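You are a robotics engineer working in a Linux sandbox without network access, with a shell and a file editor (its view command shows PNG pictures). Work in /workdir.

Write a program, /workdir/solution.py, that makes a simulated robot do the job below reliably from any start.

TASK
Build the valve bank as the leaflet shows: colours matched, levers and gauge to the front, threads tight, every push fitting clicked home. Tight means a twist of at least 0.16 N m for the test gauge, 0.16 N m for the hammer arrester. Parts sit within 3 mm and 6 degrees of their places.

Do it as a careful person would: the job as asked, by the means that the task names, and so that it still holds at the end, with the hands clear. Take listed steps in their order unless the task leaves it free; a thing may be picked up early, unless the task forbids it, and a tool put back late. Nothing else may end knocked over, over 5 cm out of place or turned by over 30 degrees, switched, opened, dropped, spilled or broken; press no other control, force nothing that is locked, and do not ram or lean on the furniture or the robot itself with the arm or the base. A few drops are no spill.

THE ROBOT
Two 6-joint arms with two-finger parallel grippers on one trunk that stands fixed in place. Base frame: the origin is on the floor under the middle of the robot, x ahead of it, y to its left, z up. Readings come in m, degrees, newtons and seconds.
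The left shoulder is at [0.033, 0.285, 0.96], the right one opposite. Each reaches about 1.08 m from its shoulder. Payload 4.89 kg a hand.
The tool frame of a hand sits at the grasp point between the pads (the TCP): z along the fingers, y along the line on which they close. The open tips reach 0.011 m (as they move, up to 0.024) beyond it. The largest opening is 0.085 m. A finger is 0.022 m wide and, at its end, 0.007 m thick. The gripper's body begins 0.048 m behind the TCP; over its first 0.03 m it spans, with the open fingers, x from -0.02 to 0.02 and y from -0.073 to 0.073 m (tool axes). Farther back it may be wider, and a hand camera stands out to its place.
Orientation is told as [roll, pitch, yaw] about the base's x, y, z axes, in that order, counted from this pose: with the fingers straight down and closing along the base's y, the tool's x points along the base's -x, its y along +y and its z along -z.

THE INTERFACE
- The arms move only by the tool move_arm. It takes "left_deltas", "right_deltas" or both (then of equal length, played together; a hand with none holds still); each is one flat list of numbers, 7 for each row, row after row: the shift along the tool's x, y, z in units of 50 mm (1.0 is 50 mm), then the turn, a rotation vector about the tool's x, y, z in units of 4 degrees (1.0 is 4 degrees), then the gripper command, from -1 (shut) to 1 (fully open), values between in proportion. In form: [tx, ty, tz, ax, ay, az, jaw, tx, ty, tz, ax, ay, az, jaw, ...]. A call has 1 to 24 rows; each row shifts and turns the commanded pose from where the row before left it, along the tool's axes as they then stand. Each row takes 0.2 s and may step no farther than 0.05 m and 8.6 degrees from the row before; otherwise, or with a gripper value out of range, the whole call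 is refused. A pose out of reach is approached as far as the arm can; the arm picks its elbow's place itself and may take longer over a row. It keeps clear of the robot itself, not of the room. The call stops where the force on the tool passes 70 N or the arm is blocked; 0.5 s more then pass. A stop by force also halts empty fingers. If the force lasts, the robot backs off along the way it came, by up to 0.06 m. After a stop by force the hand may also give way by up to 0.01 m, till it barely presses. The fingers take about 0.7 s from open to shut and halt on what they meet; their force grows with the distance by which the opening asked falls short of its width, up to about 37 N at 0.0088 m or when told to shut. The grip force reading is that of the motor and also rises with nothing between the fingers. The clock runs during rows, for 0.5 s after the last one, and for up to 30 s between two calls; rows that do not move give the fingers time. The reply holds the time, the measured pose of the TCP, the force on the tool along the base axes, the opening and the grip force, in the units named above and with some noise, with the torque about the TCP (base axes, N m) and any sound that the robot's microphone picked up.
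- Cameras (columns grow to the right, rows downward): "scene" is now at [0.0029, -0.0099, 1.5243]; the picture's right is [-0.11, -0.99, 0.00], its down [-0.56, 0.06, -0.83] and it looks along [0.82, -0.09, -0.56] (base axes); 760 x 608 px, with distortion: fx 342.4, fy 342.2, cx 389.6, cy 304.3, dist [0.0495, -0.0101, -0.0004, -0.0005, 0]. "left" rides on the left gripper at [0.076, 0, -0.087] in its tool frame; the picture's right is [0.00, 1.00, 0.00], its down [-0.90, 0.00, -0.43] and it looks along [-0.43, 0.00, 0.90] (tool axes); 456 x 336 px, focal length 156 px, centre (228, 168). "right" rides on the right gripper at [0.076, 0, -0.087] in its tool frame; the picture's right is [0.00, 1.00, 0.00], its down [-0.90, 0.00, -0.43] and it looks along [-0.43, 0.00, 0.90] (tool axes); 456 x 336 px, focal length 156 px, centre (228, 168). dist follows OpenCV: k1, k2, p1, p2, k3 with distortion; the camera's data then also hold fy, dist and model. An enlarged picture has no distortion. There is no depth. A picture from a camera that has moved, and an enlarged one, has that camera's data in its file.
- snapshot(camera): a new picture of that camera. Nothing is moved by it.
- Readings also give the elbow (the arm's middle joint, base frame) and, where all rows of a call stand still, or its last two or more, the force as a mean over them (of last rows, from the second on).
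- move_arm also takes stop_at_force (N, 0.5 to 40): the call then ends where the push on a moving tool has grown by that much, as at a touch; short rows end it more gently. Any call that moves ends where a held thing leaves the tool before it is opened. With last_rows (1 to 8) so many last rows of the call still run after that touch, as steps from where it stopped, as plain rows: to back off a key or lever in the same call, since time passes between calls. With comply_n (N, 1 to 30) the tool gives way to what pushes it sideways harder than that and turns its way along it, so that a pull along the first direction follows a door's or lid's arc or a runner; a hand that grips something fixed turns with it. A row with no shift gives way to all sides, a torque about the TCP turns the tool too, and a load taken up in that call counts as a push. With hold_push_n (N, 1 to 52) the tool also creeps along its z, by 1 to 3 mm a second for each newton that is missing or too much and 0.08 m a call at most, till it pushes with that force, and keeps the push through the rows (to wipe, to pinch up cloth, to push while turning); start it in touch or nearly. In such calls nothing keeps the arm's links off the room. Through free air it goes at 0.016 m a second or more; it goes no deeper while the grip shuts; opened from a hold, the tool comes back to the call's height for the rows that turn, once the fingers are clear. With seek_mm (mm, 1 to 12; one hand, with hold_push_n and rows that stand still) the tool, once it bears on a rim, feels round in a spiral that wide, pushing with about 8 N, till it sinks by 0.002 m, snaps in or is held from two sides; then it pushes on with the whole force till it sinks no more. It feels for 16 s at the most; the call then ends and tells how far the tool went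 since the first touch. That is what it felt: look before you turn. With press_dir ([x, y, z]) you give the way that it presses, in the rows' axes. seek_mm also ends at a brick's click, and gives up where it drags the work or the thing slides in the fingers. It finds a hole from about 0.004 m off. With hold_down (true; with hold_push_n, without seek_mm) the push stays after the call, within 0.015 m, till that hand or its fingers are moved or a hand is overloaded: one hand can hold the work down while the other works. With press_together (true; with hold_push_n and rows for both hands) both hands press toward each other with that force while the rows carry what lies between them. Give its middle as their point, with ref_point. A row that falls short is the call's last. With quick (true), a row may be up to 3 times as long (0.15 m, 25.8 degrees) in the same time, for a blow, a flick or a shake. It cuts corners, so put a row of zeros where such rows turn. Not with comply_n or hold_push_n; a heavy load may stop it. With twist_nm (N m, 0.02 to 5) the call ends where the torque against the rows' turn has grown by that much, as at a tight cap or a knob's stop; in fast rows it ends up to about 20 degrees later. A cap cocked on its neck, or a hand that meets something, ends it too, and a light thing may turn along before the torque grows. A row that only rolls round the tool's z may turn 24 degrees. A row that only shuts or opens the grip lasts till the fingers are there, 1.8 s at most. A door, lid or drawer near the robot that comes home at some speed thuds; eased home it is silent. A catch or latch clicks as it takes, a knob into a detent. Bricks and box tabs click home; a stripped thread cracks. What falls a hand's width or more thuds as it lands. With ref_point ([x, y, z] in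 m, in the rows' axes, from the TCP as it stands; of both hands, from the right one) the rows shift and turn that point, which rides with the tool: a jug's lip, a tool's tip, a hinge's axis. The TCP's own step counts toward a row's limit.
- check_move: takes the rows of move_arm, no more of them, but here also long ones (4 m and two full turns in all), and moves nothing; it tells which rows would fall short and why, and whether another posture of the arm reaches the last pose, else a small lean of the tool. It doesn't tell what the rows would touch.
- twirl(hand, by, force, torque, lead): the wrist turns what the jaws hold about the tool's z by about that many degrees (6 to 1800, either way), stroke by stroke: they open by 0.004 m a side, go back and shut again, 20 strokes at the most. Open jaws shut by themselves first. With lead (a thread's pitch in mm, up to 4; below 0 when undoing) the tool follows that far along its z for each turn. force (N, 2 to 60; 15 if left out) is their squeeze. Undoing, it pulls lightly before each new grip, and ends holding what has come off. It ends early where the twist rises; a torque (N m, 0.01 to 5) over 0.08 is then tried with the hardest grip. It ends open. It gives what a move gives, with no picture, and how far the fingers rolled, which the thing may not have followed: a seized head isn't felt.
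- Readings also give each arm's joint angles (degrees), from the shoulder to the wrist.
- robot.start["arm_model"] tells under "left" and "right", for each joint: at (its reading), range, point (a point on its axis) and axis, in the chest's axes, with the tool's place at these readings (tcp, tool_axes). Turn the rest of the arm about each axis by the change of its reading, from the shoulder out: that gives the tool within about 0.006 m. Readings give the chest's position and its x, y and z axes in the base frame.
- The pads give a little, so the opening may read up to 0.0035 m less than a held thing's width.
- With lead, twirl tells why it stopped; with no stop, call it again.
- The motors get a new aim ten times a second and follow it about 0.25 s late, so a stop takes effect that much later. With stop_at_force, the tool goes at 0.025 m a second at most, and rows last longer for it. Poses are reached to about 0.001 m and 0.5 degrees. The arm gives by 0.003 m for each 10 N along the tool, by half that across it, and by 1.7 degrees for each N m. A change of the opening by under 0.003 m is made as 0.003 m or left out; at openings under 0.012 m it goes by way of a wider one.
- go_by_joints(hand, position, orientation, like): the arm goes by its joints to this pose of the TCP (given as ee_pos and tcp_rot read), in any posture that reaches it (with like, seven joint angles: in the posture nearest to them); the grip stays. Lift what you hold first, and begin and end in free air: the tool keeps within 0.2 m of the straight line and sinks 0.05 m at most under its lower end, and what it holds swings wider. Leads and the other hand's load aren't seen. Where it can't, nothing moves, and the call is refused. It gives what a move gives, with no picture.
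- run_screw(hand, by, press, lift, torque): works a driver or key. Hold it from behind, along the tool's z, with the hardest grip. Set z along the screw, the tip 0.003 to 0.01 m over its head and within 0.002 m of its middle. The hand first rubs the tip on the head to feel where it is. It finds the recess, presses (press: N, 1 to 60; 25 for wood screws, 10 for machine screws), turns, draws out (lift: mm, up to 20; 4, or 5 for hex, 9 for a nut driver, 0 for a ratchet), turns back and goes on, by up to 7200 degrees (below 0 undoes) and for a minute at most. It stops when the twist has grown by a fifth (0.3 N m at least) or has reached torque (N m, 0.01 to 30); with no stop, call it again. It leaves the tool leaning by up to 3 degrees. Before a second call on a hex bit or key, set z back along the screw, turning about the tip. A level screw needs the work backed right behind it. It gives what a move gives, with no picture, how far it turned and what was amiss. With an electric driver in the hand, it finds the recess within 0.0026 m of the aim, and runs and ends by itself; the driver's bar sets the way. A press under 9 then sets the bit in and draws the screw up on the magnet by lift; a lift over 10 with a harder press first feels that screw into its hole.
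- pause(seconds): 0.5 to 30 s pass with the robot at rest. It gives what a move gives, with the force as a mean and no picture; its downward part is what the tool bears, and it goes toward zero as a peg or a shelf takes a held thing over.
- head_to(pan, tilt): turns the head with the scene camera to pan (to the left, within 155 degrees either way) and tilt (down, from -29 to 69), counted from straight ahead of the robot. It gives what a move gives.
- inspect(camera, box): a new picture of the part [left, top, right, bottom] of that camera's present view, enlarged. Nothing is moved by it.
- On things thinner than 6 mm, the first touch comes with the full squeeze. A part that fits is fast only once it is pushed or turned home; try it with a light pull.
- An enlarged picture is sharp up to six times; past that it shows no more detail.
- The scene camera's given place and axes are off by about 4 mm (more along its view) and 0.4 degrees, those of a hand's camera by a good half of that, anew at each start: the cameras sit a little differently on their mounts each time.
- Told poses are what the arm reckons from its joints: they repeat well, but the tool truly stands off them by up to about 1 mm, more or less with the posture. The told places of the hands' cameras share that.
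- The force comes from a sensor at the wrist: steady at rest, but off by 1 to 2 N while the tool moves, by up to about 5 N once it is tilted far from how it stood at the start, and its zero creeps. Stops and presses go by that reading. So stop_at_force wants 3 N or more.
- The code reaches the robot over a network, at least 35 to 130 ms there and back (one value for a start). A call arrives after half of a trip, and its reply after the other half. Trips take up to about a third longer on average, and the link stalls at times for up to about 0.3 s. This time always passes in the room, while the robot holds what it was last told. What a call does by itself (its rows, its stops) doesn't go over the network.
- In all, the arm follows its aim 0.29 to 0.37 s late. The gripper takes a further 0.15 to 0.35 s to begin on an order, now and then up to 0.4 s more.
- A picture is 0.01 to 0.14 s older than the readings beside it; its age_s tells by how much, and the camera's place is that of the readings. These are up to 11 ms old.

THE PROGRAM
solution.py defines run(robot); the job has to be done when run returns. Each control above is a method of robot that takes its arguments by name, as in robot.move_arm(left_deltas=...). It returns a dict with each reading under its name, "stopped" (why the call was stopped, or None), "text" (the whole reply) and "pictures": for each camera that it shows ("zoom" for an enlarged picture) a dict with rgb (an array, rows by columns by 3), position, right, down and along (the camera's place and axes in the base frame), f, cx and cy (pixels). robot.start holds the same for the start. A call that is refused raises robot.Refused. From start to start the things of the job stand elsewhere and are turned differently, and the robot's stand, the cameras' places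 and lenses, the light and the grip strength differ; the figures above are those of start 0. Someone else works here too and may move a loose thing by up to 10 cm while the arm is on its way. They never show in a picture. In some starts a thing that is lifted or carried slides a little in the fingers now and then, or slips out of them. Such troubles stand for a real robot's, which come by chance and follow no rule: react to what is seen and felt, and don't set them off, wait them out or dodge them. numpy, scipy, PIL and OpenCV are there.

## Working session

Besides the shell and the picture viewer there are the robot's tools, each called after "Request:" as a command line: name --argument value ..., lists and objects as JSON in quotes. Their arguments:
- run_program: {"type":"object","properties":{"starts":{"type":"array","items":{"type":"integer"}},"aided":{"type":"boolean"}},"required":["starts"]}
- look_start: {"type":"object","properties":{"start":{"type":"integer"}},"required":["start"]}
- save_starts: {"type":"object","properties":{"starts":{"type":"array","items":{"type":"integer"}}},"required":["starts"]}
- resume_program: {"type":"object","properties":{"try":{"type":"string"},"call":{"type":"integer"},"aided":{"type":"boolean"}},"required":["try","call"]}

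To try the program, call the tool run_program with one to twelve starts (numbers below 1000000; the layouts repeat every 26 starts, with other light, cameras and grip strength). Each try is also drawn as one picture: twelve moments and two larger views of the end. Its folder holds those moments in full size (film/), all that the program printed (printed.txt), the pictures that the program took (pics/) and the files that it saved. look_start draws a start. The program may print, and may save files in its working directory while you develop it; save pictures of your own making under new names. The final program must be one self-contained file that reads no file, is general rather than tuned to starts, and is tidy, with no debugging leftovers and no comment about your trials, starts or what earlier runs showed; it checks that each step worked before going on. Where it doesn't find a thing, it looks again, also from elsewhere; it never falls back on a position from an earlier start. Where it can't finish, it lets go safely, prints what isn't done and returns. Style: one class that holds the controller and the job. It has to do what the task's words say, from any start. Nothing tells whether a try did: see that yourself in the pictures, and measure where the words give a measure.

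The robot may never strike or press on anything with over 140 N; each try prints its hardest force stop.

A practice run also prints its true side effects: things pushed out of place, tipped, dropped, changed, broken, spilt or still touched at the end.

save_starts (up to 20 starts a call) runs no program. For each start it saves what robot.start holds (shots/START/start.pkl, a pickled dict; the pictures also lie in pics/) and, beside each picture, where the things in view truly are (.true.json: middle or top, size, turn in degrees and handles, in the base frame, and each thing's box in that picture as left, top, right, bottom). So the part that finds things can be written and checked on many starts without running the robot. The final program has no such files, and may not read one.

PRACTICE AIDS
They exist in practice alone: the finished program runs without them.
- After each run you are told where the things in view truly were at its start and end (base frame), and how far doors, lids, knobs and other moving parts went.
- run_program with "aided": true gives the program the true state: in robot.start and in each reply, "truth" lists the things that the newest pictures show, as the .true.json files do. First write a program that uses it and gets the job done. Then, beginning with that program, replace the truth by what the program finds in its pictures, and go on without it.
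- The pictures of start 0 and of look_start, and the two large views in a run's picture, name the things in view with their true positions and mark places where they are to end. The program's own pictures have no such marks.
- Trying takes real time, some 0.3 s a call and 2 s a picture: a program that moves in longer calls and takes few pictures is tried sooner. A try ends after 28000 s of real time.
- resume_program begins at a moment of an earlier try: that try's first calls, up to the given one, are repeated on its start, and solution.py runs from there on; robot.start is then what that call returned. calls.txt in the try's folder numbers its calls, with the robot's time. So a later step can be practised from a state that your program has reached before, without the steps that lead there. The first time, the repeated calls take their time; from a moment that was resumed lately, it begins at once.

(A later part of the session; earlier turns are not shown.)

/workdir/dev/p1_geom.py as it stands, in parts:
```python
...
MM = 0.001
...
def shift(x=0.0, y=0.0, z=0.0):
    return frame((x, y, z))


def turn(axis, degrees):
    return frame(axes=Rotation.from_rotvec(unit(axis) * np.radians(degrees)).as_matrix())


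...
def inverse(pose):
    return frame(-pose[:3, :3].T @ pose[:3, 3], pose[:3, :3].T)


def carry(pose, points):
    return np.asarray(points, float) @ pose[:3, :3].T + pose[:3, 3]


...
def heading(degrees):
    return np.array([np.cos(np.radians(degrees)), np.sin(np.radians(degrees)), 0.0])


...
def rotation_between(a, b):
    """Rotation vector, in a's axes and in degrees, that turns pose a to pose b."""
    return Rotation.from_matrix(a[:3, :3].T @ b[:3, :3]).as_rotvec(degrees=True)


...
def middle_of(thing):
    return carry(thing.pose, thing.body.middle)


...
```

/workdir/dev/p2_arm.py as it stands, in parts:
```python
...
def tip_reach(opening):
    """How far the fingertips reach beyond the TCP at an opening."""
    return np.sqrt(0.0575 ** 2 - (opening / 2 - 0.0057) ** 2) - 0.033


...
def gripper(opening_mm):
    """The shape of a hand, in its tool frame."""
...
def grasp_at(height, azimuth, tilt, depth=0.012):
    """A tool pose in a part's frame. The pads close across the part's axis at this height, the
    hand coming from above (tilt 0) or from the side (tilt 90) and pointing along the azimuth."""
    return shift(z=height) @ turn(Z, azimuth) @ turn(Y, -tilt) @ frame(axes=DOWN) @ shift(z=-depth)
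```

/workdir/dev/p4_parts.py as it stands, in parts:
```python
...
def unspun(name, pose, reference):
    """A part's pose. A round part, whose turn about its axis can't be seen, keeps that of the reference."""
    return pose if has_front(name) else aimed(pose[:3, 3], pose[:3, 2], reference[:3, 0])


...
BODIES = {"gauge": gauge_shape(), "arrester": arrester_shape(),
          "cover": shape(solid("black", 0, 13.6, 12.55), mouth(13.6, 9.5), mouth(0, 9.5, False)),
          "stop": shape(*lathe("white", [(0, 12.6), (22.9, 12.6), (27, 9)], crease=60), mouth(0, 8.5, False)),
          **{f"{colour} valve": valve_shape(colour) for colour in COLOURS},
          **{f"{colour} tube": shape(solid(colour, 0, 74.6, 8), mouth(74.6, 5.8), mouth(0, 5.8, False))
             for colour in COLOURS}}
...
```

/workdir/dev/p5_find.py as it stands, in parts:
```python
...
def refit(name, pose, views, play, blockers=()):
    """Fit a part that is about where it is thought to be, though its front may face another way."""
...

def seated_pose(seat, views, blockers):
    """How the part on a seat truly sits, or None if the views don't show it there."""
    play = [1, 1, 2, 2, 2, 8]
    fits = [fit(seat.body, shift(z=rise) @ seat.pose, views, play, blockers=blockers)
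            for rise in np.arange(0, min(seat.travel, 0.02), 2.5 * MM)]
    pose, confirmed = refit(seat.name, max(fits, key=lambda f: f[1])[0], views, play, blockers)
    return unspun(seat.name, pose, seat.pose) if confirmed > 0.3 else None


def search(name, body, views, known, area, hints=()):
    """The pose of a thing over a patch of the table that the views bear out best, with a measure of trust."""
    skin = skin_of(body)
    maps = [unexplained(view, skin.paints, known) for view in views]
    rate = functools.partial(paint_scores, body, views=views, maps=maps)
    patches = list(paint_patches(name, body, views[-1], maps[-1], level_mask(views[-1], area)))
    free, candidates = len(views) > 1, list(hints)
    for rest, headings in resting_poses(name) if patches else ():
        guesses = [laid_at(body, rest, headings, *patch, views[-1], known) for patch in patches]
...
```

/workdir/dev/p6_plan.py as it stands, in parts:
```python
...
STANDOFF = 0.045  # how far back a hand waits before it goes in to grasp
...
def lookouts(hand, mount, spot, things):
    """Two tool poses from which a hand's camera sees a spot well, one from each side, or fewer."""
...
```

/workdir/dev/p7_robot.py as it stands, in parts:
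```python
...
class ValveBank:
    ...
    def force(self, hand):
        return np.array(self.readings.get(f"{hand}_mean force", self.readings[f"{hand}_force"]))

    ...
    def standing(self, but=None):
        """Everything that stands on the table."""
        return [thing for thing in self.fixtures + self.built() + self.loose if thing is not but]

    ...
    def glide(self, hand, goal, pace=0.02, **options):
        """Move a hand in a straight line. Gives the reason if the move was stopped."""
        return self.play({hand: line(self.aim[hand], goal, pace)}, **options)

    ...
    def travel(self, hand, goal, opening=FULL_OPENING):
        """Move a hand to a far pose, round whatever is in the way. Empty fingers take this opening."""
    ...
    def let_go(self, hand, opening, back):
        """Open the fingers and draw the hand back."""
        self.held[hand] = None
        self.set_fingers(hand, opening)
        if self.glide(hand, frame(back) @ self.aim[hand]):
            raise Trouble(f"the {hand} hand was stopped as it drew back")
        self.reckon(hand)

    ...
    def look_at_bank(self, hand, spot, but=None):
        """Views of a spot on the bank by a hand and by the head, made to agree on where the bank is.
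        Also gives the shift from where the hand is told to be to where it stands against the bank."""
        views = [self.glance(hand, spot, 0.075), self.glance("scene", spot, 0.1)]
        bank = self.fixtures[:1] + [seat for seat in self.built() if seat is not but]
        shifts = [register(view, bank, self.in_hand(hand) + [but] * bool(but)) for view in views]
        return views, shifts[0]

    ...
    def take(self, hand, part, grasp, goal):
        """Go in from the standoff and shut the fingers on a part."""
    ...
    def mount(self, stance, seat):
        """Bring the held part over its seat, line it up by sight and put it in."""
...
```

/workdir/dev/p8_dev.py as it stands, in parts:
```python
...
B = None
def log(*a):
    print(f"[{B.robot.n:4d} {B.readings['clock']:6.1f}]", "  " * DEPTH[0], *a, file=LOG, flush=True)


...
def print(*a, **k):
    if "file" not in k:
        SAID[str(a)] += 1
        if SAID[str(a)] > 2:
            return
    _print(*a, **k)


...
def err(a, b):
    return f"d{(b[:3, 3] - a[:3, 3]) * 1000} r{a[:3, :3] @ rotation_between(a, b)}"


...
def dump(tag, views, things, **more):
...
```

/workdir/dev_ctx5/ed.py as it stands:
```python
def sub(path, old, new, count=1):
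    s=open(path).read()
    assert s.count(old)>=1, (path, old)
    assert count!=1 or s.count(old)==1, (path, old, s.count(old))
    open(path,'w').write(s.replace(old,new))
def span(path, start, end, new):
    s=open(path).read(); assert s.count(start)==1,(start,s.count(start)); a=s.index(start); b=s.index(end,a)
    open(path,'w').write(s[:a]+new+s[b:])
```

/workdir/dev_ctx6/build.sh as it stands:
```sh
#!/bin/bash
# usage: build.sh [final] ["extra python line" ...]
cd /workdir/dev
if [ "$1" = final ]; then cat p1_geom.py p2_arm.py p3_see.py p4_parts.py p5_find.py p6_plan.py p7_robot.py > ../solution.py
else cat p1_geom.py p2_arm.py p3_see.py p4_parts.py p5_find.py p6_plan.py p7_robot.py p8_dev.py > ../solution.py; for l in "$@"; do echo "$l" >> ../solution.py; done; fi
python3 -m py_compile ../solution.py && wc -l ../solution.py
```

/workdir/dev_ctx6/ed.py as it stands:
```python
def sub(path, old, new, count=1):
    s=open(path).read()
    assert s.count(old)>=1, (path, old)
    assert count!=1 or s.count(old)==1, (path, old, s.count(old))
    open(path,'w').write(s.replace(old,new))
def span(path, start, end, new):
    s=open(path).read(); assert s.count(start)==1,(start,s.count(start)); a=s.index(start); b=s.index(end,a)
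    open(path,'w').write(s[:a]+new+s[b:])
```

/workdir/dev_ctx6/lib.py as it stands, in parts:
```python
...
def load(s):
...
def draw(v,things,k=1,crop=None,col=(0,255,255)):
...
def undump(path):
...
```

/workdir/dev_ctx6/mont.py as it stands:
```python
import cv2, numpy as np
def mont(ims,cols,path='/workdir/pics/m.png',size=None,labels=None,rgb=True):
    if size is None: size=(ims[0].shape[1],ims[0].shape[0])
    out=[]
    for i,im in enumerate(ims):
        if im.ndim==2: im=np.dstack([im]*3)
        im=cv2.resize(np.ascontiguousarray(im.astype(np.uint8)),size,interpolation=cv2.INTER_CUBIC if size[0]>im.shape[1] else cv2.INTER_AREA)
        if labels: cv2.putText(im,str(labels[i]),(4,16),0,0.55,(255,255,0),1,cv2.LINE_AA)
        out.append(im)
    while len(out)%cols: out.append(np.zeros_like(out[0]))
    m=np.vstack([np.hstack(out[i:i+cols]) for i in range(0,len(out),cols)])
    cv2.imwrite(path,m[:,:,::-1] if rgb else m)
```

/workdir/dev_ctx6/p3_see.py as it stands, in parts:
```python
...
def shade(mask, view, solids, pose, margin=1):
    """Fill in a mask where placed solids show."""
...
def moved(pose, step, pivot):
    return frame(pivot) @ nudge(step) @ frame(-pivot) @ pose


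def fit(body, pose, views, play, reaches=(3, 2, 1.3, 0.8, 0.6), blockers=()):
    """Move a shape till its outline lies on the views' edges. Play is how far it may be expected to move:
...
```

View /workdir/pics/m.png

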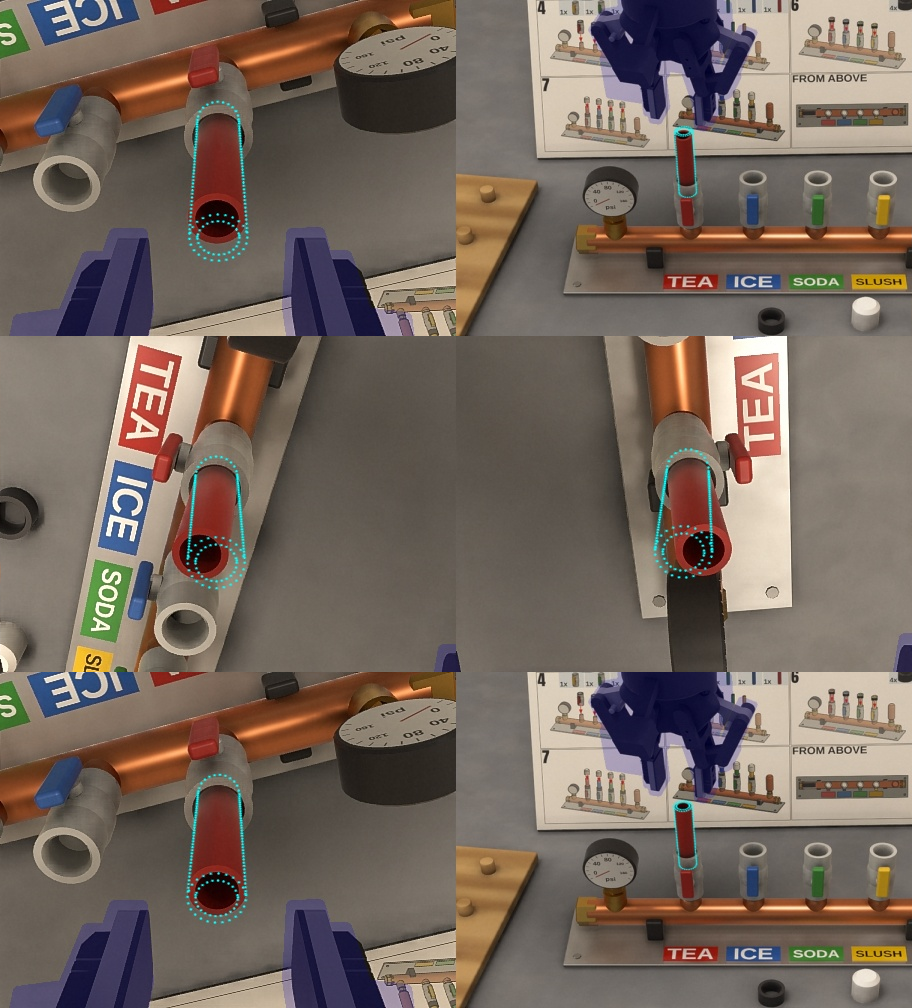

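```bash
cd /workdir/dev && cat > st1.py <<'E'
import re,glob,sys,numpy as np
for d in sorted(glob.glob('/workdir/runs/'+sys.argv[1]+'*')):
    L=open(d+'/log.txt').read().split('\n'); out={}; cur=None; held=None; push=None
    for l in L:
        m=re.search(r'\]  check (.*)@\[\d+, (-?\d+)',l)
        if m: cur=m[1].split()[-1]
        m=re.search(r'check (\d) (\d\.\d\d) d\[(.*)\] r\[(.*)\]',l)
        if m and cur in sys.argv[2:]:
            dd=np.array(m[3].split(),float); r=np.array(m[4].split(),float)
            out.setdefault(cur,[]).append('%4.1f,%4.1f/%4.1f,%4.1f'%(dd[0],dd[1],r[1],-r[0]))
    for k,v in out.items(): print(d[-3:],k,' | '.join(v))
E
python3 st1.py 030 tube stop; grep -h -B8 "landed on the rim" ../runs/030_*/log.txt | grep "mount\|held\|rim" | cut -c1-150; ls ../runs/030_start123; 
```

```text
120 tube -0.2, 0.3/-0.3, 0.0 | -0.0,-0.0/ 0.1,-0.1 | -0.1, 0.0/-0.0,-0.1 | -0.4, 0.1/-0.2, 0.1
120 stop -0.1,-0.3/-0.5,-0.3 | -1.1, 0.2/ 0.7, 0.3 | -0.0,-0.0/ 1.6, 0.8 | -0.6, 0.4/ 1.0, 0.4
121 tube -0.4, 0.0/ 0.1,-0.1 | -0.9, 0.2/ 0.6,-0.2 |  0.0, 0.0/-0.3, 0.3 | -0.0, 0.1/-0.5, 0.4
121 stop  0.1, 0.4/ 0.6, 0.4 |  0.6, 0.4/ 0.2, 0.3 | -0.1,-0.1/ 0.6, 0.1 | -0.2,-0.0/ 0.8, 0.2
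122 tube  0.3, 0.0/-0.1,-0.0 |  0.6, 0.0/-0.5, 0.1 | -0.1, 0.1/-0.9, 0.4 |  0.1,-0.1/ 0.4,-0.3
122 stop  0.2, 0.2/ 0.6, 0.5 |  0.0,-0.1/ 0.5,-0.0 | -0.4,-0.0/ 0.7, 0.3 |  0.1,-0.2/ 1.3, 0.3
123 tube -1.5, 0.1/-2.2, 0.3 | -0.1,-0.1/-0.7,-0.2 | -0.4, 0.1/-1.5, 0.8 |  0.0,-0.1/-0.5, 0.3
124 tube -0.0, 0.1/ 0.3, 0.1 |  0.1, 0.1/-0.8, 0.2 |  0.4,-0.1/-0.1, 0.1 |  0.1, 0.1/-0.2, 0.2
124 stop  0.3, 0.2/ 0.8, 0.6 |  0.3, 0.2/ 0.2, 0.1 | -0.2, 0.1/ 0.9, 0.5 | -0.4, 0.1/ 1.2,-0.5
125 tube  0.1, 0.1/-0.3,-0.1 | -0.1, 0.1/-0.4, 0.0 |  0.7,-0.1/-1.1, 0.4 |  0.5,-0.0/-0.5, 0.1
125 stop -0.7,-0.3/ 0.8, 0.6 | -0.0,-2.0/-0.2,-1.4 | -0.1,-2.1/ 0.1,-1.1 | -0.5, 0.2/ 0.4, 0.1 | -0.0, 0.0/ 0.8, 0.2
126 tube  0.0,-0.0/-0.0,-0.0 |  0.9, 0.0/-1.0, 0.1 | -0.3, 0.1/ 0.4,-0.2 | -0.7, 0.2/ 0.7,-0.2
126 stop -0.6, 0.0/-0.6,-0.0 |  0.1,-0.1/ 1.2,-0.3 | -0.2, 0.1/ 0.9, 0.4 |  0.1,-0.0/ 1.7,-0.3
127 tube  0.3, 0.1/-0.4,-0.1 | -0.1, 0.2/-0.1, 0.0 | -0.6,-0.2/-0.8,-0.1 |  0.8,-0.1/-0.7,-0.0
127 stop -0.0, 0.0/ 1.4, 0.3 |  0.7, 0.3/ 1.5, 0.4 | -0.2, 0.1/ 0.6, 0.1
128 tube  0.1, 0.2/ 0.1,-0.1 |  0.3,-0.1/-0.5, 0.0 | -0.0,-0.0/-0.1,-0.1 |  0.2,-0.0/-0.4, 0.2
129 tube -0.1, 0.1/ 0.1,-0.1 |  0.2,-0.1/ 0.1,-0.0 |  0.6,-0.1/-0.1, 0.1 |  0.5,-0.3/-0.0,-0.1
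129 stop -0.5,-0.1/ 0.9, 0.6 | -0.6, 0.2/ 0.1, 0.0 | -0.2, 0.4/ 0.7, 0.4 |  0.0, 0.1/ 1.2, 0.4
135 tube -0.5, 0.1/ 0.7,-0.2 | -0.1, 0.1/-0.0,-0.1 | -0.1, 0.1/-0.2,-0.0 | -0.7, 0.3/ 0.6,-0.3
135 stop  0.1, 0.5/ 0.6, 0.6 |  0.3,-0.3/ 0.7,-0.3 | -0.1, 0.2/ 0.8, 0.3 |  0.1,-0.1/ 0.7, 0.1
145 tube -0.5, 0.1/ 0.3,-0.3 |  0.2, 0.1/-0.1,-0.1 |  0.4, 0.1/-0.7,-0.2 | -0.5, 0.2/ 0.9,-0.5
145 stop -0.3, 0.0/ 1.3, 0.8 | -0.6, 0.2/ 0.8, 0.7 | -0.6, 0.3/ 0.7, 0.4 |  0.1, 0.1/ 1.7, 0.5
[ 624 1142.9]  mount <right w25 c0.5 lean24 roll6 op43> stop@[820, 20, 903]t0
[ 628 1152.6]    held 0.77 0.78 0.75 tool axes: d[ 0.55 -0.43 -0.35] r[-0.84 -0.1   0.37] w 0.0248
[ 631 1157.6]    TROUBLE the stop landed on the rim of its seat
[ 511  975.2]  mount <right w25 c0.1 lean8 roll-28 op43> cover@[820, -41, 857]t0
[ 514  980.3]    held 0.86 0.86 0.86 tool axes: d[-0.15  0.65  0.3 ] r[-0.28 -0.13  0.04] w 0.0249
[ 517  985.2]    TROUBLE the cover landed on the rim of its seat
[ 625 1141.0]  mount <right w25 c0.1 lean8 roll-17 op43> cover@[820, -100, 857]t0
[ 628 1146.0]    held 0.92 0.92 0.92 tool axes: d[ 0.39 -0.22 -0.75] r[-0.11 -0.34  0.02] w 0.0248
[ 631 1151.0]    TROUBLE the cover landed on the rim of its seat
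[ 723 1301.0]  mount <right w25 c0.0 lean0 roll2 op43> stop@[820, -40, 903]t0
[ 726 1306.3]    held 0.88 0.90 0.89 tool axes: d[ 0.89 -0.4  -0.36] r[-0.1  -0.62  0.  ] w 0.0244
[ 729 1311.6]    TROUBLE the stop landed on the rim of its seat
[ 558 1046.3]  mount <right w25 c0.0 lean0 roll-16 op43> cover@[820, -90, 857]t0
[ 562 1054.4]    held 0.87 0.87 0.86 tool axes: d[-1.49  0.88  0.04] r[-0.73 -0.13 -0.  ] w 0.0245
[ 566 1060.2]    TROUBLE the cover landed on the rim of its seat
calls.txt
dbg
film
film.png
log.txt
pics
printed.txt
solution.py
st
```

```bash
cd /workdir/dev && grep -v "register\|settled" ../runs/030_start125/log.txt | awk '/mount.*(blue tube|cover@\[820, 20|stop@\[820, 20)/{f=1} /fetch/{f=0} f' | cut -c1-150 | grep -v "push_in\|changed by"
```

```text
[ 426  787.4]  mount <left w16 c0.1 lean0 roll4 op34> blue tube@[820, 20, 869]t0
[ 427  787.4]    !! stopped in row 12 (left hand): the held thing left the tool; the commanded pose is now the measured one | heard None
[ 428  792.7]    TROUBLE the blue tube slipped out of the fingers
[ 503  914.2]  mount <left w16 c0.1 lean0 roll4 op34> blue tube@[820, 20, 869]t0
[ 504  914.2]    !! stopped in row 12 (left hand): the held thing left the tool; the commanded pose is now the measured one | heard thud
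[ 505  919.4]    TROUBLE the blue tube slipped out of the fingers
[ 526  956.2]  mount <left w16 c0.1 lean0 roll4 op34> blue tube@[820, 20, 869]t0
[ 529  961.2]    held 0.81 0.81 0.81 tool axes: d[ 1.05  0.65 -1.22] r[-0.57 -0.08  0.  ] w 0.0151
[ 531  965.8]    push d[-0.47 -0.52  2.49] r[-0.02 -0.3   0.02] F [0.3 0.1 1.6]
[ 532  966.8]        d[-0.47 -0.42  2.49] r[-0.02 -0.3   0.02] F [0.  0.2 4.1] M [0.09, -0.07, 0.02] w 0.0151
[ 533  967.7]        d[-0.47 -0.42  2.39] r[-0.05 -0.39  0.02] F [-0.7  0.4  9. ] M [0.13, -0.03, 0.01] w 0.0151
[ 534  968.6]        d[-0.47 -0.42  2.29] r[-0.05 -0.39  0.02] F [-1.2  0.8 12.7] M [0.13, 0.03, 0.02] w 0.0151
[ 535  969.6]        d[-0.47 -0.42  2.29] r[-0.08 -0.49  0.02] F [-1.7  0.8 16.2] M [0.17, 0.05, 0.02] w 0.0151
[ 536  970.5]        d[-0.47 -0.42  2.19] r[-0.08 -0.49  0.02] F [-2.6  1.5 21.6] M [0.15, 0.09, 0.02] w 0.0151
[ 537  970.5]      !! None | heard snap
[ 537  971.5]        d[-0.97 -0.12  1.39] r[-0.   -0.61  0.02] F [-1.7  1.1 22.6] M [0.19, 0.12, 0.01] w 0.0151
[ 538  972.5]        d[-0.57 -0.32  1.39] r[ 0.05 -0.42 -0.08] F [0.1 0.7 5.5] M [0.1, -0.12, 0.0] w 0.0151
[ 540  975.8]  check blue tube@[820, 20, 869]t0
[ 542  975.8]    REFIT d[ 0.28 -0.04  0.02] r[-0.08 -0.21  6.5 ]
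[ 542  975.8]    check 2 0.84 d[ 0.51 -0.03  1.06] r[-0.12 -0.48  0.  ]
[ 577 1052.0]  mount <right w25 c0.1 lean8 roll-25 op43> cover@[820, 20, 857]t0
[ 581 1060.3]    held 0.83 0.83 0.83 tool axes: d[ 1.13 -0.06 -0.65] r[ 0.02 -0.22 -0.  ] w 0.0248
[ 583 1067.0]    push d[0.37 0.39 1.65] r[-0.08 -0.25 -0.01] F [-1.3 -0.2 -0.1]
[ 584 1068.1]        d[0.27 0.49 0.95] r[-0.08 -0.25 -0.01] F [-0.6 -0.1  3. ] M [-0.1, 0.1, 0.04] w 0.0248
[ 585 1069.1]        d[0.27 0.49 0.95] r[ 0.06 -0.25  0.  ] F [-1.3 -0.5  7. ] M [-0.1, 0.16, 0.05] w 0.0248
[ 586 1070.0]        d[0.27 0.59 0.95] r[ 0.06 -0.25  0.  ] F [-1.8 -0.6 10.3] M [-0.14, 0.21, 0.03] w 0.0248
[ 587 1071.0]        d[0.27 0.59 0.95] r[-0.01 -0.18  0.  ] F [-0.6 -0.1  3.8] M [-0.1, 0.15, 0.05] w 0.0248
[ 589 1074.1]  check cover@[820, 20, 857]t0
[ 591 1074.1]    check 2 0.81 d[0.64 0.11 0.69] r[-0.22  0.22 -0.  ]
[ 682 1232.8]  mount <right w25 c0.1 lean8 roll6 op43> stop@[820, 20, 903]t0
[ 686 1239.9]    held 0.68 0.79 0.80 tool axes: d[ 1.33 -0.48 -5.09] r[ 0.58 -8.38  0.04] w 0.0244
[ 686 1239.9]  plan (0s) [<right w25 c1.1>]
[ 686 1239.9]  mount <right w25 c0.8 lean1 roll111 op43> stop@[820, 20, 903]t0
[ 689 1246.8]    held 0.85 0.89 0.80 tool axes: d[-0.67  0.84  0.14] r[-0.76  1.21  0.02] w 0.0244
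[ 692 1252.3]    push d[0.06 0.32 9.93] r[0.01 0.11 0.03] F [0.2 0.4 0.8]
[ 693 1253.2]        d[-0.04  0.32  9.93] r[ 0.01  0.01 -0.07] F [0.  0.1 4.2] M [-0.11, 0.11, 0.05] w 0.0244
[ 694 1254.2]        d[0.06 0.32 9.83] r[ 0.01  0.01 -0.07] F [-0.3  0.   7.6] M [-0.16, 0.11, 0.06] w 0.0244
[ 695 1255.1]        d[0.06 0.32 9.83] r[ 0.01 -0.19 -0.07] F [-0.6 -0.6 12.3] M [-0.16, 0.15, 0.06] w 0.0244
[ 696 1256.0]        d[0.06 0.32 9.73] r[-0.09 -0.29 -0.07] F [-1.  -0.7 16.1] M [-0.19, 0.13, 0.04] w 0.0244
[ 697 1257.0]        d[0.16 0.32 9.63] r[-0.09 -0.29 -0.07] F [-1.1 -0.7 19.2] M [-0.26, 0.13, 0.04] w 0.0244
[ 698 1257.9]        d[-0.04  0.02  9.33] r[-0.19 -0.59 -0.06] F [-1.2 -0.4 22.7] M [-0.36, 0.14, 0.04] w 0.0244
[ 699 1257.9]      !! None | heard snap
[ 699 1258.9]        d[-0.54  0.22  2.33] r[-0.29 -0.49  0.04] F [ 0.2 -0.5 16.5] M [-0.31, 0.15, 0.08] w 0.0244
[ 700 1259.8]        d[-0.44  0.12  2.03] r[-0.19 -0.39  0.03] F [-0.8 -0.8 18.6] M [-0.27, 0.18, 0.07] w 0.0244
[ 701 1260.8]        d[-0.44 -0.18  1.93] r[-0.09 -0.39  0.03] F [-0.8  0.7 21.5] M [-0.22, 0.27, 0.07] w 0.0244
[ 702 1261.7]        d[-0.54 -0.18  2.03] r[-0.19 -0.39  0.03] F [ 1.8 -0.3  6.1] M [-0.16, 0.06, 0.08] w 0.0244
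[ 704 1264.9]  check stop@[820, 20, 903]t0
[ 706 1264.9]    check 2 0.97 d[-0.03 -2.05 -0.33] r[ 1.36 -0.17 -0.  ]
[ 713 1279.0]    check 4 0.95 d[-0.14 -2.15 -0.36] r[1.05 0.14 0.  ]
```

```bash
cd /workdir/dev && cat > /tmp/e.py <<'E'
from ed import *
span('p5_find.py','def seated_pose','def search(','''def seated_pose(seat, views, blockers):
    """How the part on a seat truly sits, be it proud or leaning, or None if the views don't show it there."""
    play, pivot = [1, 1, 2, 2, 2, 8], carry(seat.pose, (2 * seat.body.middle[2] - 0.07) * Z)
    guesses = [shift(z=rise) @ seat.pose for rise in np.arange(0, min(seat.travel, 0.02), 2.5 * MM)]
    guesses += [moved(seat.pose, [0, 0, 0, *np.radians(lean) * heading(way)], pivot) for lean in (2.5, 5) for way in range(0, 360, 45)]
    fits = [fit(seat.body, guess, views, play, blockers=blockers) for guess in guesses]
    best = np.argmax([confirmed + 0.03 * (i == 0) for i, (_, confirmed) in enumerate(fits)])
    pose, confirmed = refit(seat.name, fits[best][0], views, play, blockers)
    return unspun(seat.name, pose, seat.pose) if confirmed > 0.3 else None


''')
E
PYTHONPATH=. python3 /tmp/e.py; cat > x3.txt <<'E'
def EXPERIMENT(B):
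    seat = B.steps[3][0]; hand = "left"
    def look():
        views = []
        for lookout in lookouts(hand, B.cameras[hand].place, middle_of(seat), B.standing()):
            B.travel(hand, lookout)
            views += B.look_at_bank(hand, middle_of(seat), seat)[0][:2 - len(views)//2]
        seated_pose(B.steps[2][0], views, B.standing(B.steps[2][0]))
        return seated_pose(seat, views, B.standing(seat))
    def grab(pose):
        g = grasp_at(0.058, 0, 0, 0.016); tool = pose @ g
        B.travel(hand, tool @ shift(z=-STANDOFF), 0.034)
        off = inverse(B.look_at_bank(hand, middle_of(seat), seat)[1])
        B.take(hand, seat, Record(pose=g, width=0.016), off @ tool)
        return off @ seat.pose @ g
    def tell(home):
        log("  at", err(home, B.pose(hand)), "F", B.force(hand), "M", B.readings[f"{hand}_moment"])
    pivot = carry(seat.pose, 0.005 * Z)
    home = grab(look()); tell(home)
    B.glide(hand, home); tell(home)
    B.let_go(hand, 0.034, STANDOFF * Z)
    home = grab(look()); tell(home)
    for a in (0, 1, 2, 3, 4, 5, 6, 4, 2):
        B.glide(hand, moved(home, [0, 0, 0, np.radians(a), 0, 0], pivot)); tell(home)
    B.let_go(hand, 0.034, STANDOFF * Z)
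    look()
E
ls ../runs/030_start123/st | grep 041; ./build.sh 'RESUME="/workdir/runs/030_start123/st/0412.pkl"' "$(cat x3.txt)"
```

```text
0412.pkl
2153 ../solution.py
```

Request:
resume_program --try "030_start123" --call 412

```text
start 123: the program ran to its end; ended at 840 s after 44 calls; force stops 0; side effects: none; picture: runs/031_start123/film.png
truly, at the start (base frame, m): collet cover middle [0.722, 0.003, 0.747], turned -141.0 degrees; collet cover middle [0.717, -0.153, 0.747], turned -85.0 degrees; collet cover middle [0.67, -0.535, 0.747], turned 168.0 degrees; collet cover middle [1.004, -0.224, 0.747], turned 135.0 degrees; red handled valve middle [0.829, 0.304, 0.782], turned -98.0 degrees; red line tube middle [0.779, 0.412, 0.791], turned -98.0 degrees; end stop middle [0.727, -0.084, 0.753], turned 173.0 degrees; blue handled valve middle [0.631, 0.357, 0.752], turned 60.0 degrees; blue line tube middle [0.918, 0.393, 0.791], turned -98.0 degrees; end stop middle [0.735, -0.355, 0.753], turned 25.0 degrees; green handled valve middle [0.899, 0.294, 0.782], turned -98.0 degrees; green line tube middle [0.709, 0.421, 0.791], turned -98.0 degrees; end stop middle [0.659, -0.16, 0.753], turned -160.0 degrees; yellow handled valve middle [0.76, 0.314, 0.782], turned -98.0 degrees; yellow line tube middle [0.848, 0.402, 0.791], turned -98.0 degrees; end stop middle [0.793, -0.387, 0.753], turned -128.0 degrees
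truly, at the end (base frame, m): collet cover middle [0.722, 0.003, 0.747], turned -141.0 degrees; collet cover middle [0.717, -0.153, 0.747], turned -85.0 degrees; collet cover middle [0.67, -0.535, 0.747], turned 168.0 degrees; collet cover middle [1.004, -0.224, 0.747], turned 135.0 degrees; red handled valve middle [0.815, 0.08, 0.822], turned -90.0 degrees; red line tube middle [0.82, 0.079, 0.87], turned -130.0 degrees; end stop middle [0.727, -0.084, 0.753], turned 173.0 degrees; blue handled valve middle [0.815, 0.02, 0.822], turned -90.0 degrees; blue line tube middle [0.918, 0.393, 0.791], turned -98.0 degrees; end stop middle [0.735, -0.355, 0.753], turned 25.0 degrees; green handled valve middle [0.815, -0.04, 0.822], turned -90.0 degrees; green line tube middle [0.71, 0.421, 0.791], turned -98.0 degrees; end stop middle [0.659, -0.16, 0.753], turned -160.0 degrees; yellow handled valve middle [0.815, -0.1, 0.822], turned -90.0 degrees; yellow line tube middle [0.848, 0.402, 0.791], turned -98.0 degrees; end stop middle [0.793, -0.387, 0.753], turned -128.0 degrees
```

```bash
cd /workdir/dev && grep -v "register\|settled\|REFIT" ../runs/031_start123/log.txt | cut -c1-170
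```

```text
[ 418  778.6]  check 3 0.65 d[ 0.27 -0.14  0.26] r[-0.37 -3.1   0.18]
[ 418  778.6]  check 3 0.65 d[-1.83  0.12 -0.31] r[-0.14 -3.19  0.  ]
[ 421  787.6]  pre 0.65 d[-0.2   0.13 -0.03] r[-0.12  0.17  3.54]
[ 424  792.9]  shut 0.0161
[ 424  792.9]  took d[-0.24 -0.1   0.06] r[ 0.11  0.43 -0.02] w 0.0161 g 44.4 F [ 0.18 -0.61  0.85]
[ 424  792.9]    at d[-6.19  0.2  -0.37] r[-0.03 -2.76 -0.02] F [ 0.18 -0.61  0.85] M [0.13, 0.1, 0.01]
[ 425  793.8]    at d[-0.49 -0.1  -0.17] r[-0.02  0.24 -0.12] F [-2.  -0.1  1.1] M [0.05, 0.12, 0.0]
[ 433  805.9]  check 3 0.79 d[ 0.02 -0.14  0.26] r[-0.35  0.02  0.12]
[ 433  805.9]  check 3 0.72 d[0.03 0.14 0.84] r[-0.4  -0.01 -0.  ]
[ 436  814.1]  pre 0.72 d[ 0.12  0.06 -0.02] r[ 0.04 -0.08 -1.65]
[ 439  819.1]  shut 0.0161
[ 439  819.1]  took d[-0.17  0.31 -0.03] r[-0.02  0.05 -0.12] w 0.0161 g 44.1 F [ 0.58 -0.42  0.87]
[ 439  819.1]    at d[-0.14  0.97  0.81] r[-0.42  0.04 -0.12] F [ 0.58 -0.42  0.87] M [0.08, 0.04, 0.0]
[ 440  820.0]    at d[-0.34 -0.13  0.91] r[ 0.08  0.04 -0.12] F [0.5 0.6 3.3] M [0.05, 0.12, 0.0]
[ 441  821.0]    at d[-0.24 -1.53  0.81] r[ 0.78  0.04 -0.02] F [-0.2 -1.   3.1] M [-0.15, 0.07, 0.0]
[ 442  821.9]    at d[-0.24 -2.53  0.71] r[ 1.38  0.03 -0.02] F [ 0.5 -2.2  2.9] M [-0.29, 0.11, 0.0]
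[ 443  822.8]    at d[-0.44 -3.93  0.61] r[ 2.18  0.03 -0.12] F [ 0.7 -2.8  3.1] M [-0.41, 0.1, 0.0]
[ 444  823.7]    at d[-0.34 -5.63  0.61] r[ 3.08  0.02 -0.12] F [ 0.  -3.1  2.5] M [-0.47, 0.1, 0.01]
[ 445  824.6]    at d[-0.24 -6.93  0.81] r[ 4.08  0.01 -0.22] F [ 0.6 -3.3  3.3] M [-0.53, 0.04, 0.0]
[ 446  825.6]    at d[-0.24 -8.43  0.61] r[ 4.98 -0.09 -0.22] F [ 0.3 -3.8  2.8] M [-0.6, 0.09, 0.0]
[ 447  826.5]    at d[-0.54 -5.73  0.71] r[ 3.38 -0.09 -0.32] F [ 0.4 -3.6  1.3] M [-0.31, 0.07, 0.0]
[ 448  827.4]    at d[-0.54 -2.83  0.71] r[ 1.98 -0.08 -0.32] F [ 0.3 -3.5  1.5] M [-0.15, 0.0, -0.01]
[ 456  839.5]  check 3 0.78 d[0.07 0.15 0.23] r[ 0.98 -0.14 -0.08]
[ 456  839.5]  check 3 0.67 d[-0.05 -0.11  0.83] r[ 1.21 -0.11 -0.  ]
```

```bash
cd /workdir/dev && grep "held\|mount" ../runs/030_start123/log.txt | cut -c1-130 | tail -22; cat > u12.py <<'E'
from lib import *
d=undump('030_start123/dbg/0399_held'); body=BODIES['red tube']
nom=d.tool@inverse(d.grasp); got=d.things[0].pose
ims=[]
for v in d.views:
    ims.append([cv2.resize(draw(v,[(body,p)],3,(carry(nom,body.middle),0.06)),(600,444)) for p in (nom,got)])
cv2.imwrite('/workdir/pics/m.png',np.vstack([np.hstack(r) for r in ims])[:,:,::-1])
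for v in d.views: print(v.mount[:3,3]*1000,rotation_between(np.eye(4),v.mount))
E
python3 u12.py
```

```text
[ 314  598.2]  mount <left w25 c0.3 lean8 roll8 op43> yellow valve@[815, -99, 822]t0
[ 318  606.1]    held 0.69 0.69 0.69 tool axes: d[-1.68  0.89  1.34] r[ 0.45 -1.82  1.57] w 0.0244
[ 350  665.2]    held 0.58 0.58 0.61 tool axes: d[ 1.42  1.43 -2.08] r[ 1.09 -0.69  2.78] w 0.024
[ 357  682.9]    held 0.62 0.62 0.61 tool axes: d[0.04 0.21 0.46] r[-0.55  0.06  0.02] w 0.024
[ 362  691.5]  mount <right w25 c0.2 lean0 roll40 op43> blue valve@[815, 21, 822]t0
[ 367  704.2]    held 0.71 0.72 0.72 tool axes: d[-1.14  0.44 -0.01] r[-0.4  -2.78 -0.04] w 0.0244
[ 395  747.3]  mount <left w16 c0.0 lean0 roll-0 op34> red tube@[820, 81, 869]t0
[ 399  754.1]    held 0.67 0.79 0.78 tool axes: d[ 0.36  0.69 -1.05] r[ 0.52  5.96 -0.05] w 0.0156
[ 399  754.1]  mount <left w16 c0.0 lean6 roll-0 op34> red tube@[820, 81, 869]t0
[ 402  757.1]    held 0.84 0.84 0.83 tool axes: d[-0.13 -0.02 -0.06] r[-0.01 -0.71 -0.01] w 0.0156
[ 430  798.5]  mount <left w16 c0.1 lean0 roll3 op34> blue tube@[820, 21, 869]t0
[ 431  798.5]    !! stopped in row 10 (left hand): the held thing left the tool; the commanded pose is now the measured one | hear
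[ 442  821.5]  mount <left w16 c0.1 lean8 roll7 op34> green tube@[820, -39, 869]t0
[ 446  829.6]    held 0.71 0.81 0.81 tool axes: d[0.41 0.62 0.93] r[ 0.49  6.56 -0.14] w 0.0156
[ 446  829.6]  mount <left w16 c0.2 lean15 roll8 op34> green tube@[820, -39, 869]t0
[ 449  832.2]    held 0.88 0.88 0.88 tool axes: d[-0.09  0.04 -0.7 ] r[ 0.04 -0.76 -0.02] w 0.0156
[ 474  866.9]  mount <left w16 c0.2 lean16 roll-4 op34> yellow tube@[820, -99, 869]t0
[ 478  875.8]    held 0.83 0.84 0.82 tool axes: d[-0.91  1.03  0.23] r[ 0.64  0.19 -0.18] w 0.0152
[ 615 1183.2]  mount <left w16 c0.1 lean0 roll3 op34> blue tube@[820, 21, 869]t0
[ 618 1188.8]    held 0.60 0.76 0.75 tool axes: d[-0.17  0.71  1.12] r[ 0.42  3.75 -0.02] w 0.0156
[ 618 1188.8]  mount <left w16 c0.0 lean4 roll4 op34> blue tube@[820, 21, 869]t0
[ 621 1191.5]    held 0.76 0.77 0.73 tool axes: d[-0.04 -0.07  0.51] r[-0.01  0.24  0.  ] w 0.0156
[ 2.4836 -0.6741 -2.8791] [-0.0395 -0.1483  0.2437]
[-1.6407 -0.3158  0.5681] [-0.2892 -0.0351  0.1692]
```

View /workdir/pics/m.png

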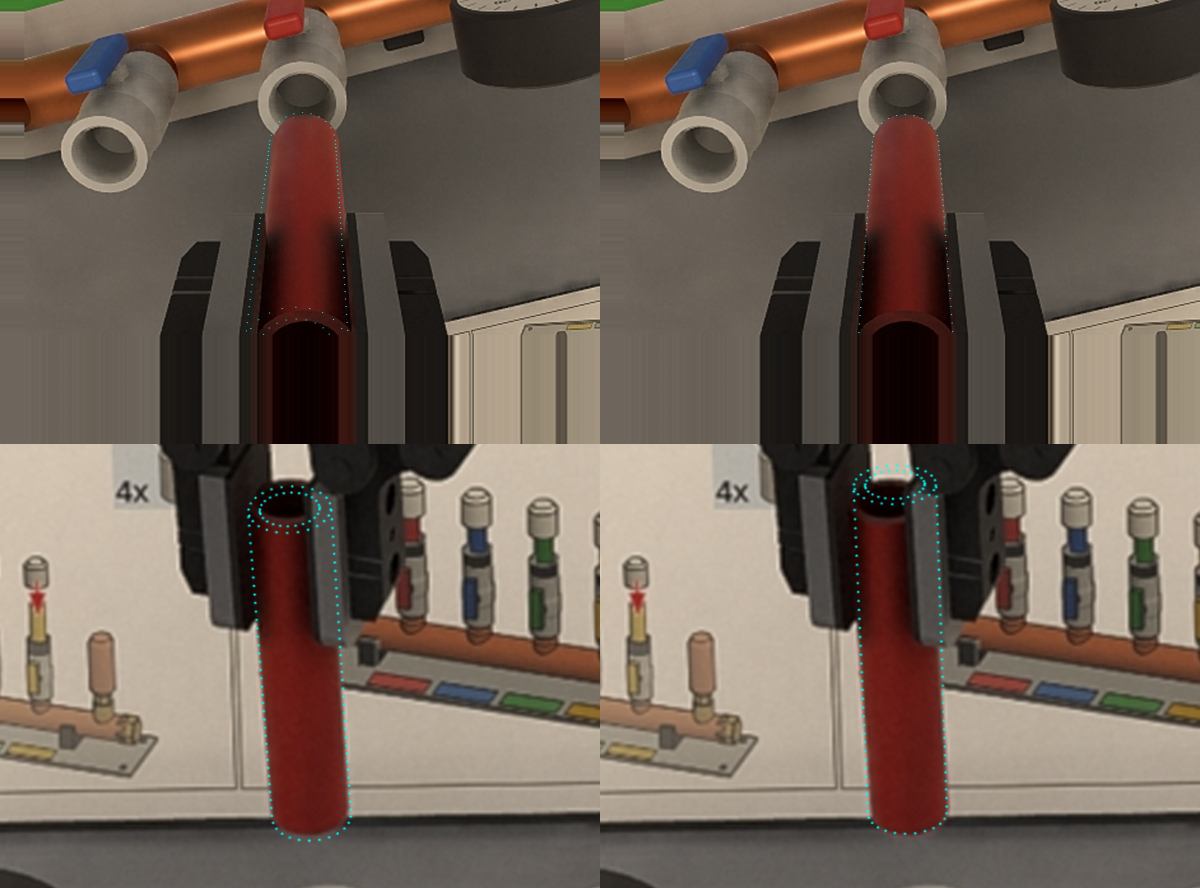

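```bash
cd /workdir/dev && cat > t25.py <<'E'
from lib import *
import glob
from multiprocessing import Pool
def measure(name,body,tool,before,width,views):
    pads,fits=tip_reach(width)-0.01,[]
    for x,z,pitch in itertools.product((0,-4,4,-8,8),(0,-4,4,8),(0,-10,10)):
        guess=tool@shift(x*MM,0,pads+z*MM)@turn(Y,pitch)@shift(z=-pads)@inverse(before)
        pose,confirmed=fit(body,guess,views,[2,2,2,3,3,3],(3,2,1.3,0.8))
        fits.append((confirmed-0.05*any((x,z,pitch)),pose))
    pose,confirmed=refit(name,max(fits,key=lambda f:f[0])[1],views,[1,1,1,1.5,1.5,1.5])
    after=inverse(unspun(name,pose,tool@inverse(before)))@tool
    a,b=inverse(before),inverse(after); P=np.array([0,0,pads])
    d=carry(b@inverse(a),P)-P
    return np.r_[d*1000,a[:3,:3]@rotation_between(a,b),fits[0][0],confirmed]
def one(f):
    d=undump(f); name=d.things[0].name; out=[]
    for extra in (0,5):
        for v in d.views: 
            if extra: shade(v.blind,v,gripper(round(d.width/MM)-extra).solids,d.tool,3); v.paints={}
        out.append(measure(name,BODIES[name],d.tool,d.grasp,d.width,d.views))
    return f[14:],name,out
if __name__=='__main__':
    F=sorted(glob.glob('/workdir/runs/030_*/dbg/*_held.pkl'))
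    with Pool(2) as p: R=p.map(one,F,4)
    pickle.dump(R,open('/tmp/R25.pkl','wb'))
E
time python3 t25.py; cat > t25b.py <<'E'
import pickle,numpy as np
np.set_printoptions(precision=1,suppress=True,linewidth=200,floatmode='fixed')
R=pickle.load(open('/tmp/R25.pkl','rb'))
for k in ('gauge','arrester','valve','tube','cover','stop'):
    A=np.array([r[2] for r in R if r[1].endswith(k)]); print(k,len(A),'median abs',np.median(abs(A[:,0,:6]),0),np.median(abs(A[:,-1,:6]),0),np.round(np.median(A[:,:,7],0)*100))
for f,n,o in R:
    a,b=o[0],o[-1]
    if max(abs(x[3:6]).max()/3 for x in o)>1 or max(abs(x[:3]).max()/2.5 for x in o)>1: print(f[9:12],f[17:21],n[-6:].ljust(6),a[:6],np.round(a[6:]*100).astype(int),'' if abs(a[:6]-b[:6]).max()<1 else '-> %s %s'%(b[:6],np.round(b[6:]*100).astype(int)))
E
python3 t25b.py
```

```text
gauge 28 median abs [0.6 0.3 0.3 0.7 0.8 0.4] [0.6 0.3 0.3 0.7 0.8 0.4] [82.0 82.0]
arrester 35 median abs [0.6 0.3 0.5 0.1 0.4 0.2] [0.6 0.4 0.5 0.1 0.4 0.2] [75.0 76.0]
valve 67 median abs [0.5 0.4 0.5 0.3 0.2 0.3] [0.5 0.4 0.5 0.3 0.2 0.4] [73.0 74.0]
tube 52 median abs [0.5 0.3 0.4 0.3 0.4 0.0] [0.5 0.3 0.5 0.3 0.4 0.0] [84.0 84.0]
cover 45 median abs [0.5 0.3 0.4 0.3 0.3 0.0] [0.5 0.3 0.4 0.3 0.3 0.0] [87.0 88.0]
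stop 43 median abs [0.6 0.4 0.4 0.3 0.7 0.0] [0.7 0.5 0.4 0.4 0.6 0.0] [86.0 88.0]
120 0407 e tube [ 2.7  0.2 -2.7 -0.0 -0.6 -0.0] [78 85] 
120 0661 stop   [-0.0 -0.4  0.4  0.0 -3.8  0.0] [70 72] 
121 0608 stop   [ 1.6  0.1 -2.0 -0.5 -2.6  0.0] [86 85] -> [ 3.0  0.1 -3.0 -0.2 -7.3  0.1] [84 90]
121 0662 stop   [ 0.3  0.3  0.4 -0.2  1.3  0.0] [83 79] -> [ 2.3  0.3 -1.1  0.1 -5.9  0.1] [74 80]
122 0465 cover  [-0.4  0.1 -2.9 -0.1 -0.6  0.0] [90 90] 
122 0593 stop   [-0.2 -0.1  0.6  0.3  0.2 -0.0] [89 91] -> [ 0.8 -0.2 -0.3 -0.6 -3.2  0.1] [85 91]
123 0044 gauge  [-0.4  0.3  8.1  0.8 -2.3 -0.7] [26 80] 
123 0399 d tube [-5.8  1.2 -0.7  0.5  6.0 -0.1] [67 78] 
123 0446 n tube [-6.3  1.1  2.2  0.5  6.6 -0.1] [71 81] -> [-2.4  0.8  0.9  0.2  2.7 -0.0] [83 82]
123 0618 e tube [-4.1  1.1  1.3  0.4  3.8 -0.0] [60 75] -> [-6.9  1.2  0.9  0.5  7.0 -0.1] [65 81]
124 0620 stop   [-0.5  0.1  0.8 -1.1  2.9 -0.0] [88 87] 
125 0686 stop   [ 3.9 -0.3 -5.1  0.6 -8.4  0.0] [68 80] 
125 0689 stop   [-0.9  0.7  0.2 -0.8  1.2  0.0] [85 80] -> [-3.3  0.7  3.7 -0.1 10.1  0.1] [64 90]
126 0043 gauge  [ -0.3  -0.1   0.2   0.8   1.5 179.8] [66 85] 
126 0155 rester [-0.9 -0.5  2.9  0.1 -0.4  0.0] [82 82] 
126 0334  valve [-1.1 -0.4  1.1 -2.3 -0.2 -5.2] [61 63] 
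127 0308  valve [ 0.5  0.9  0.0 -0.2  5.3  0.3] [69 64] 
127 0685 stop   [ 1.3  1.0  0.3  0.8 -5.3  0.0] [77 90] 
135 0681 stop   [ 0.6 -0.2 -0.5  0.0 -1.4 -0.0] [86 87] -> [ 1.6 -0.3 -1.3 -0.5 -4.0 -0.0] [81 86]
real	2m56.231s
user	5m46.333s
sys	0m1.404s
```

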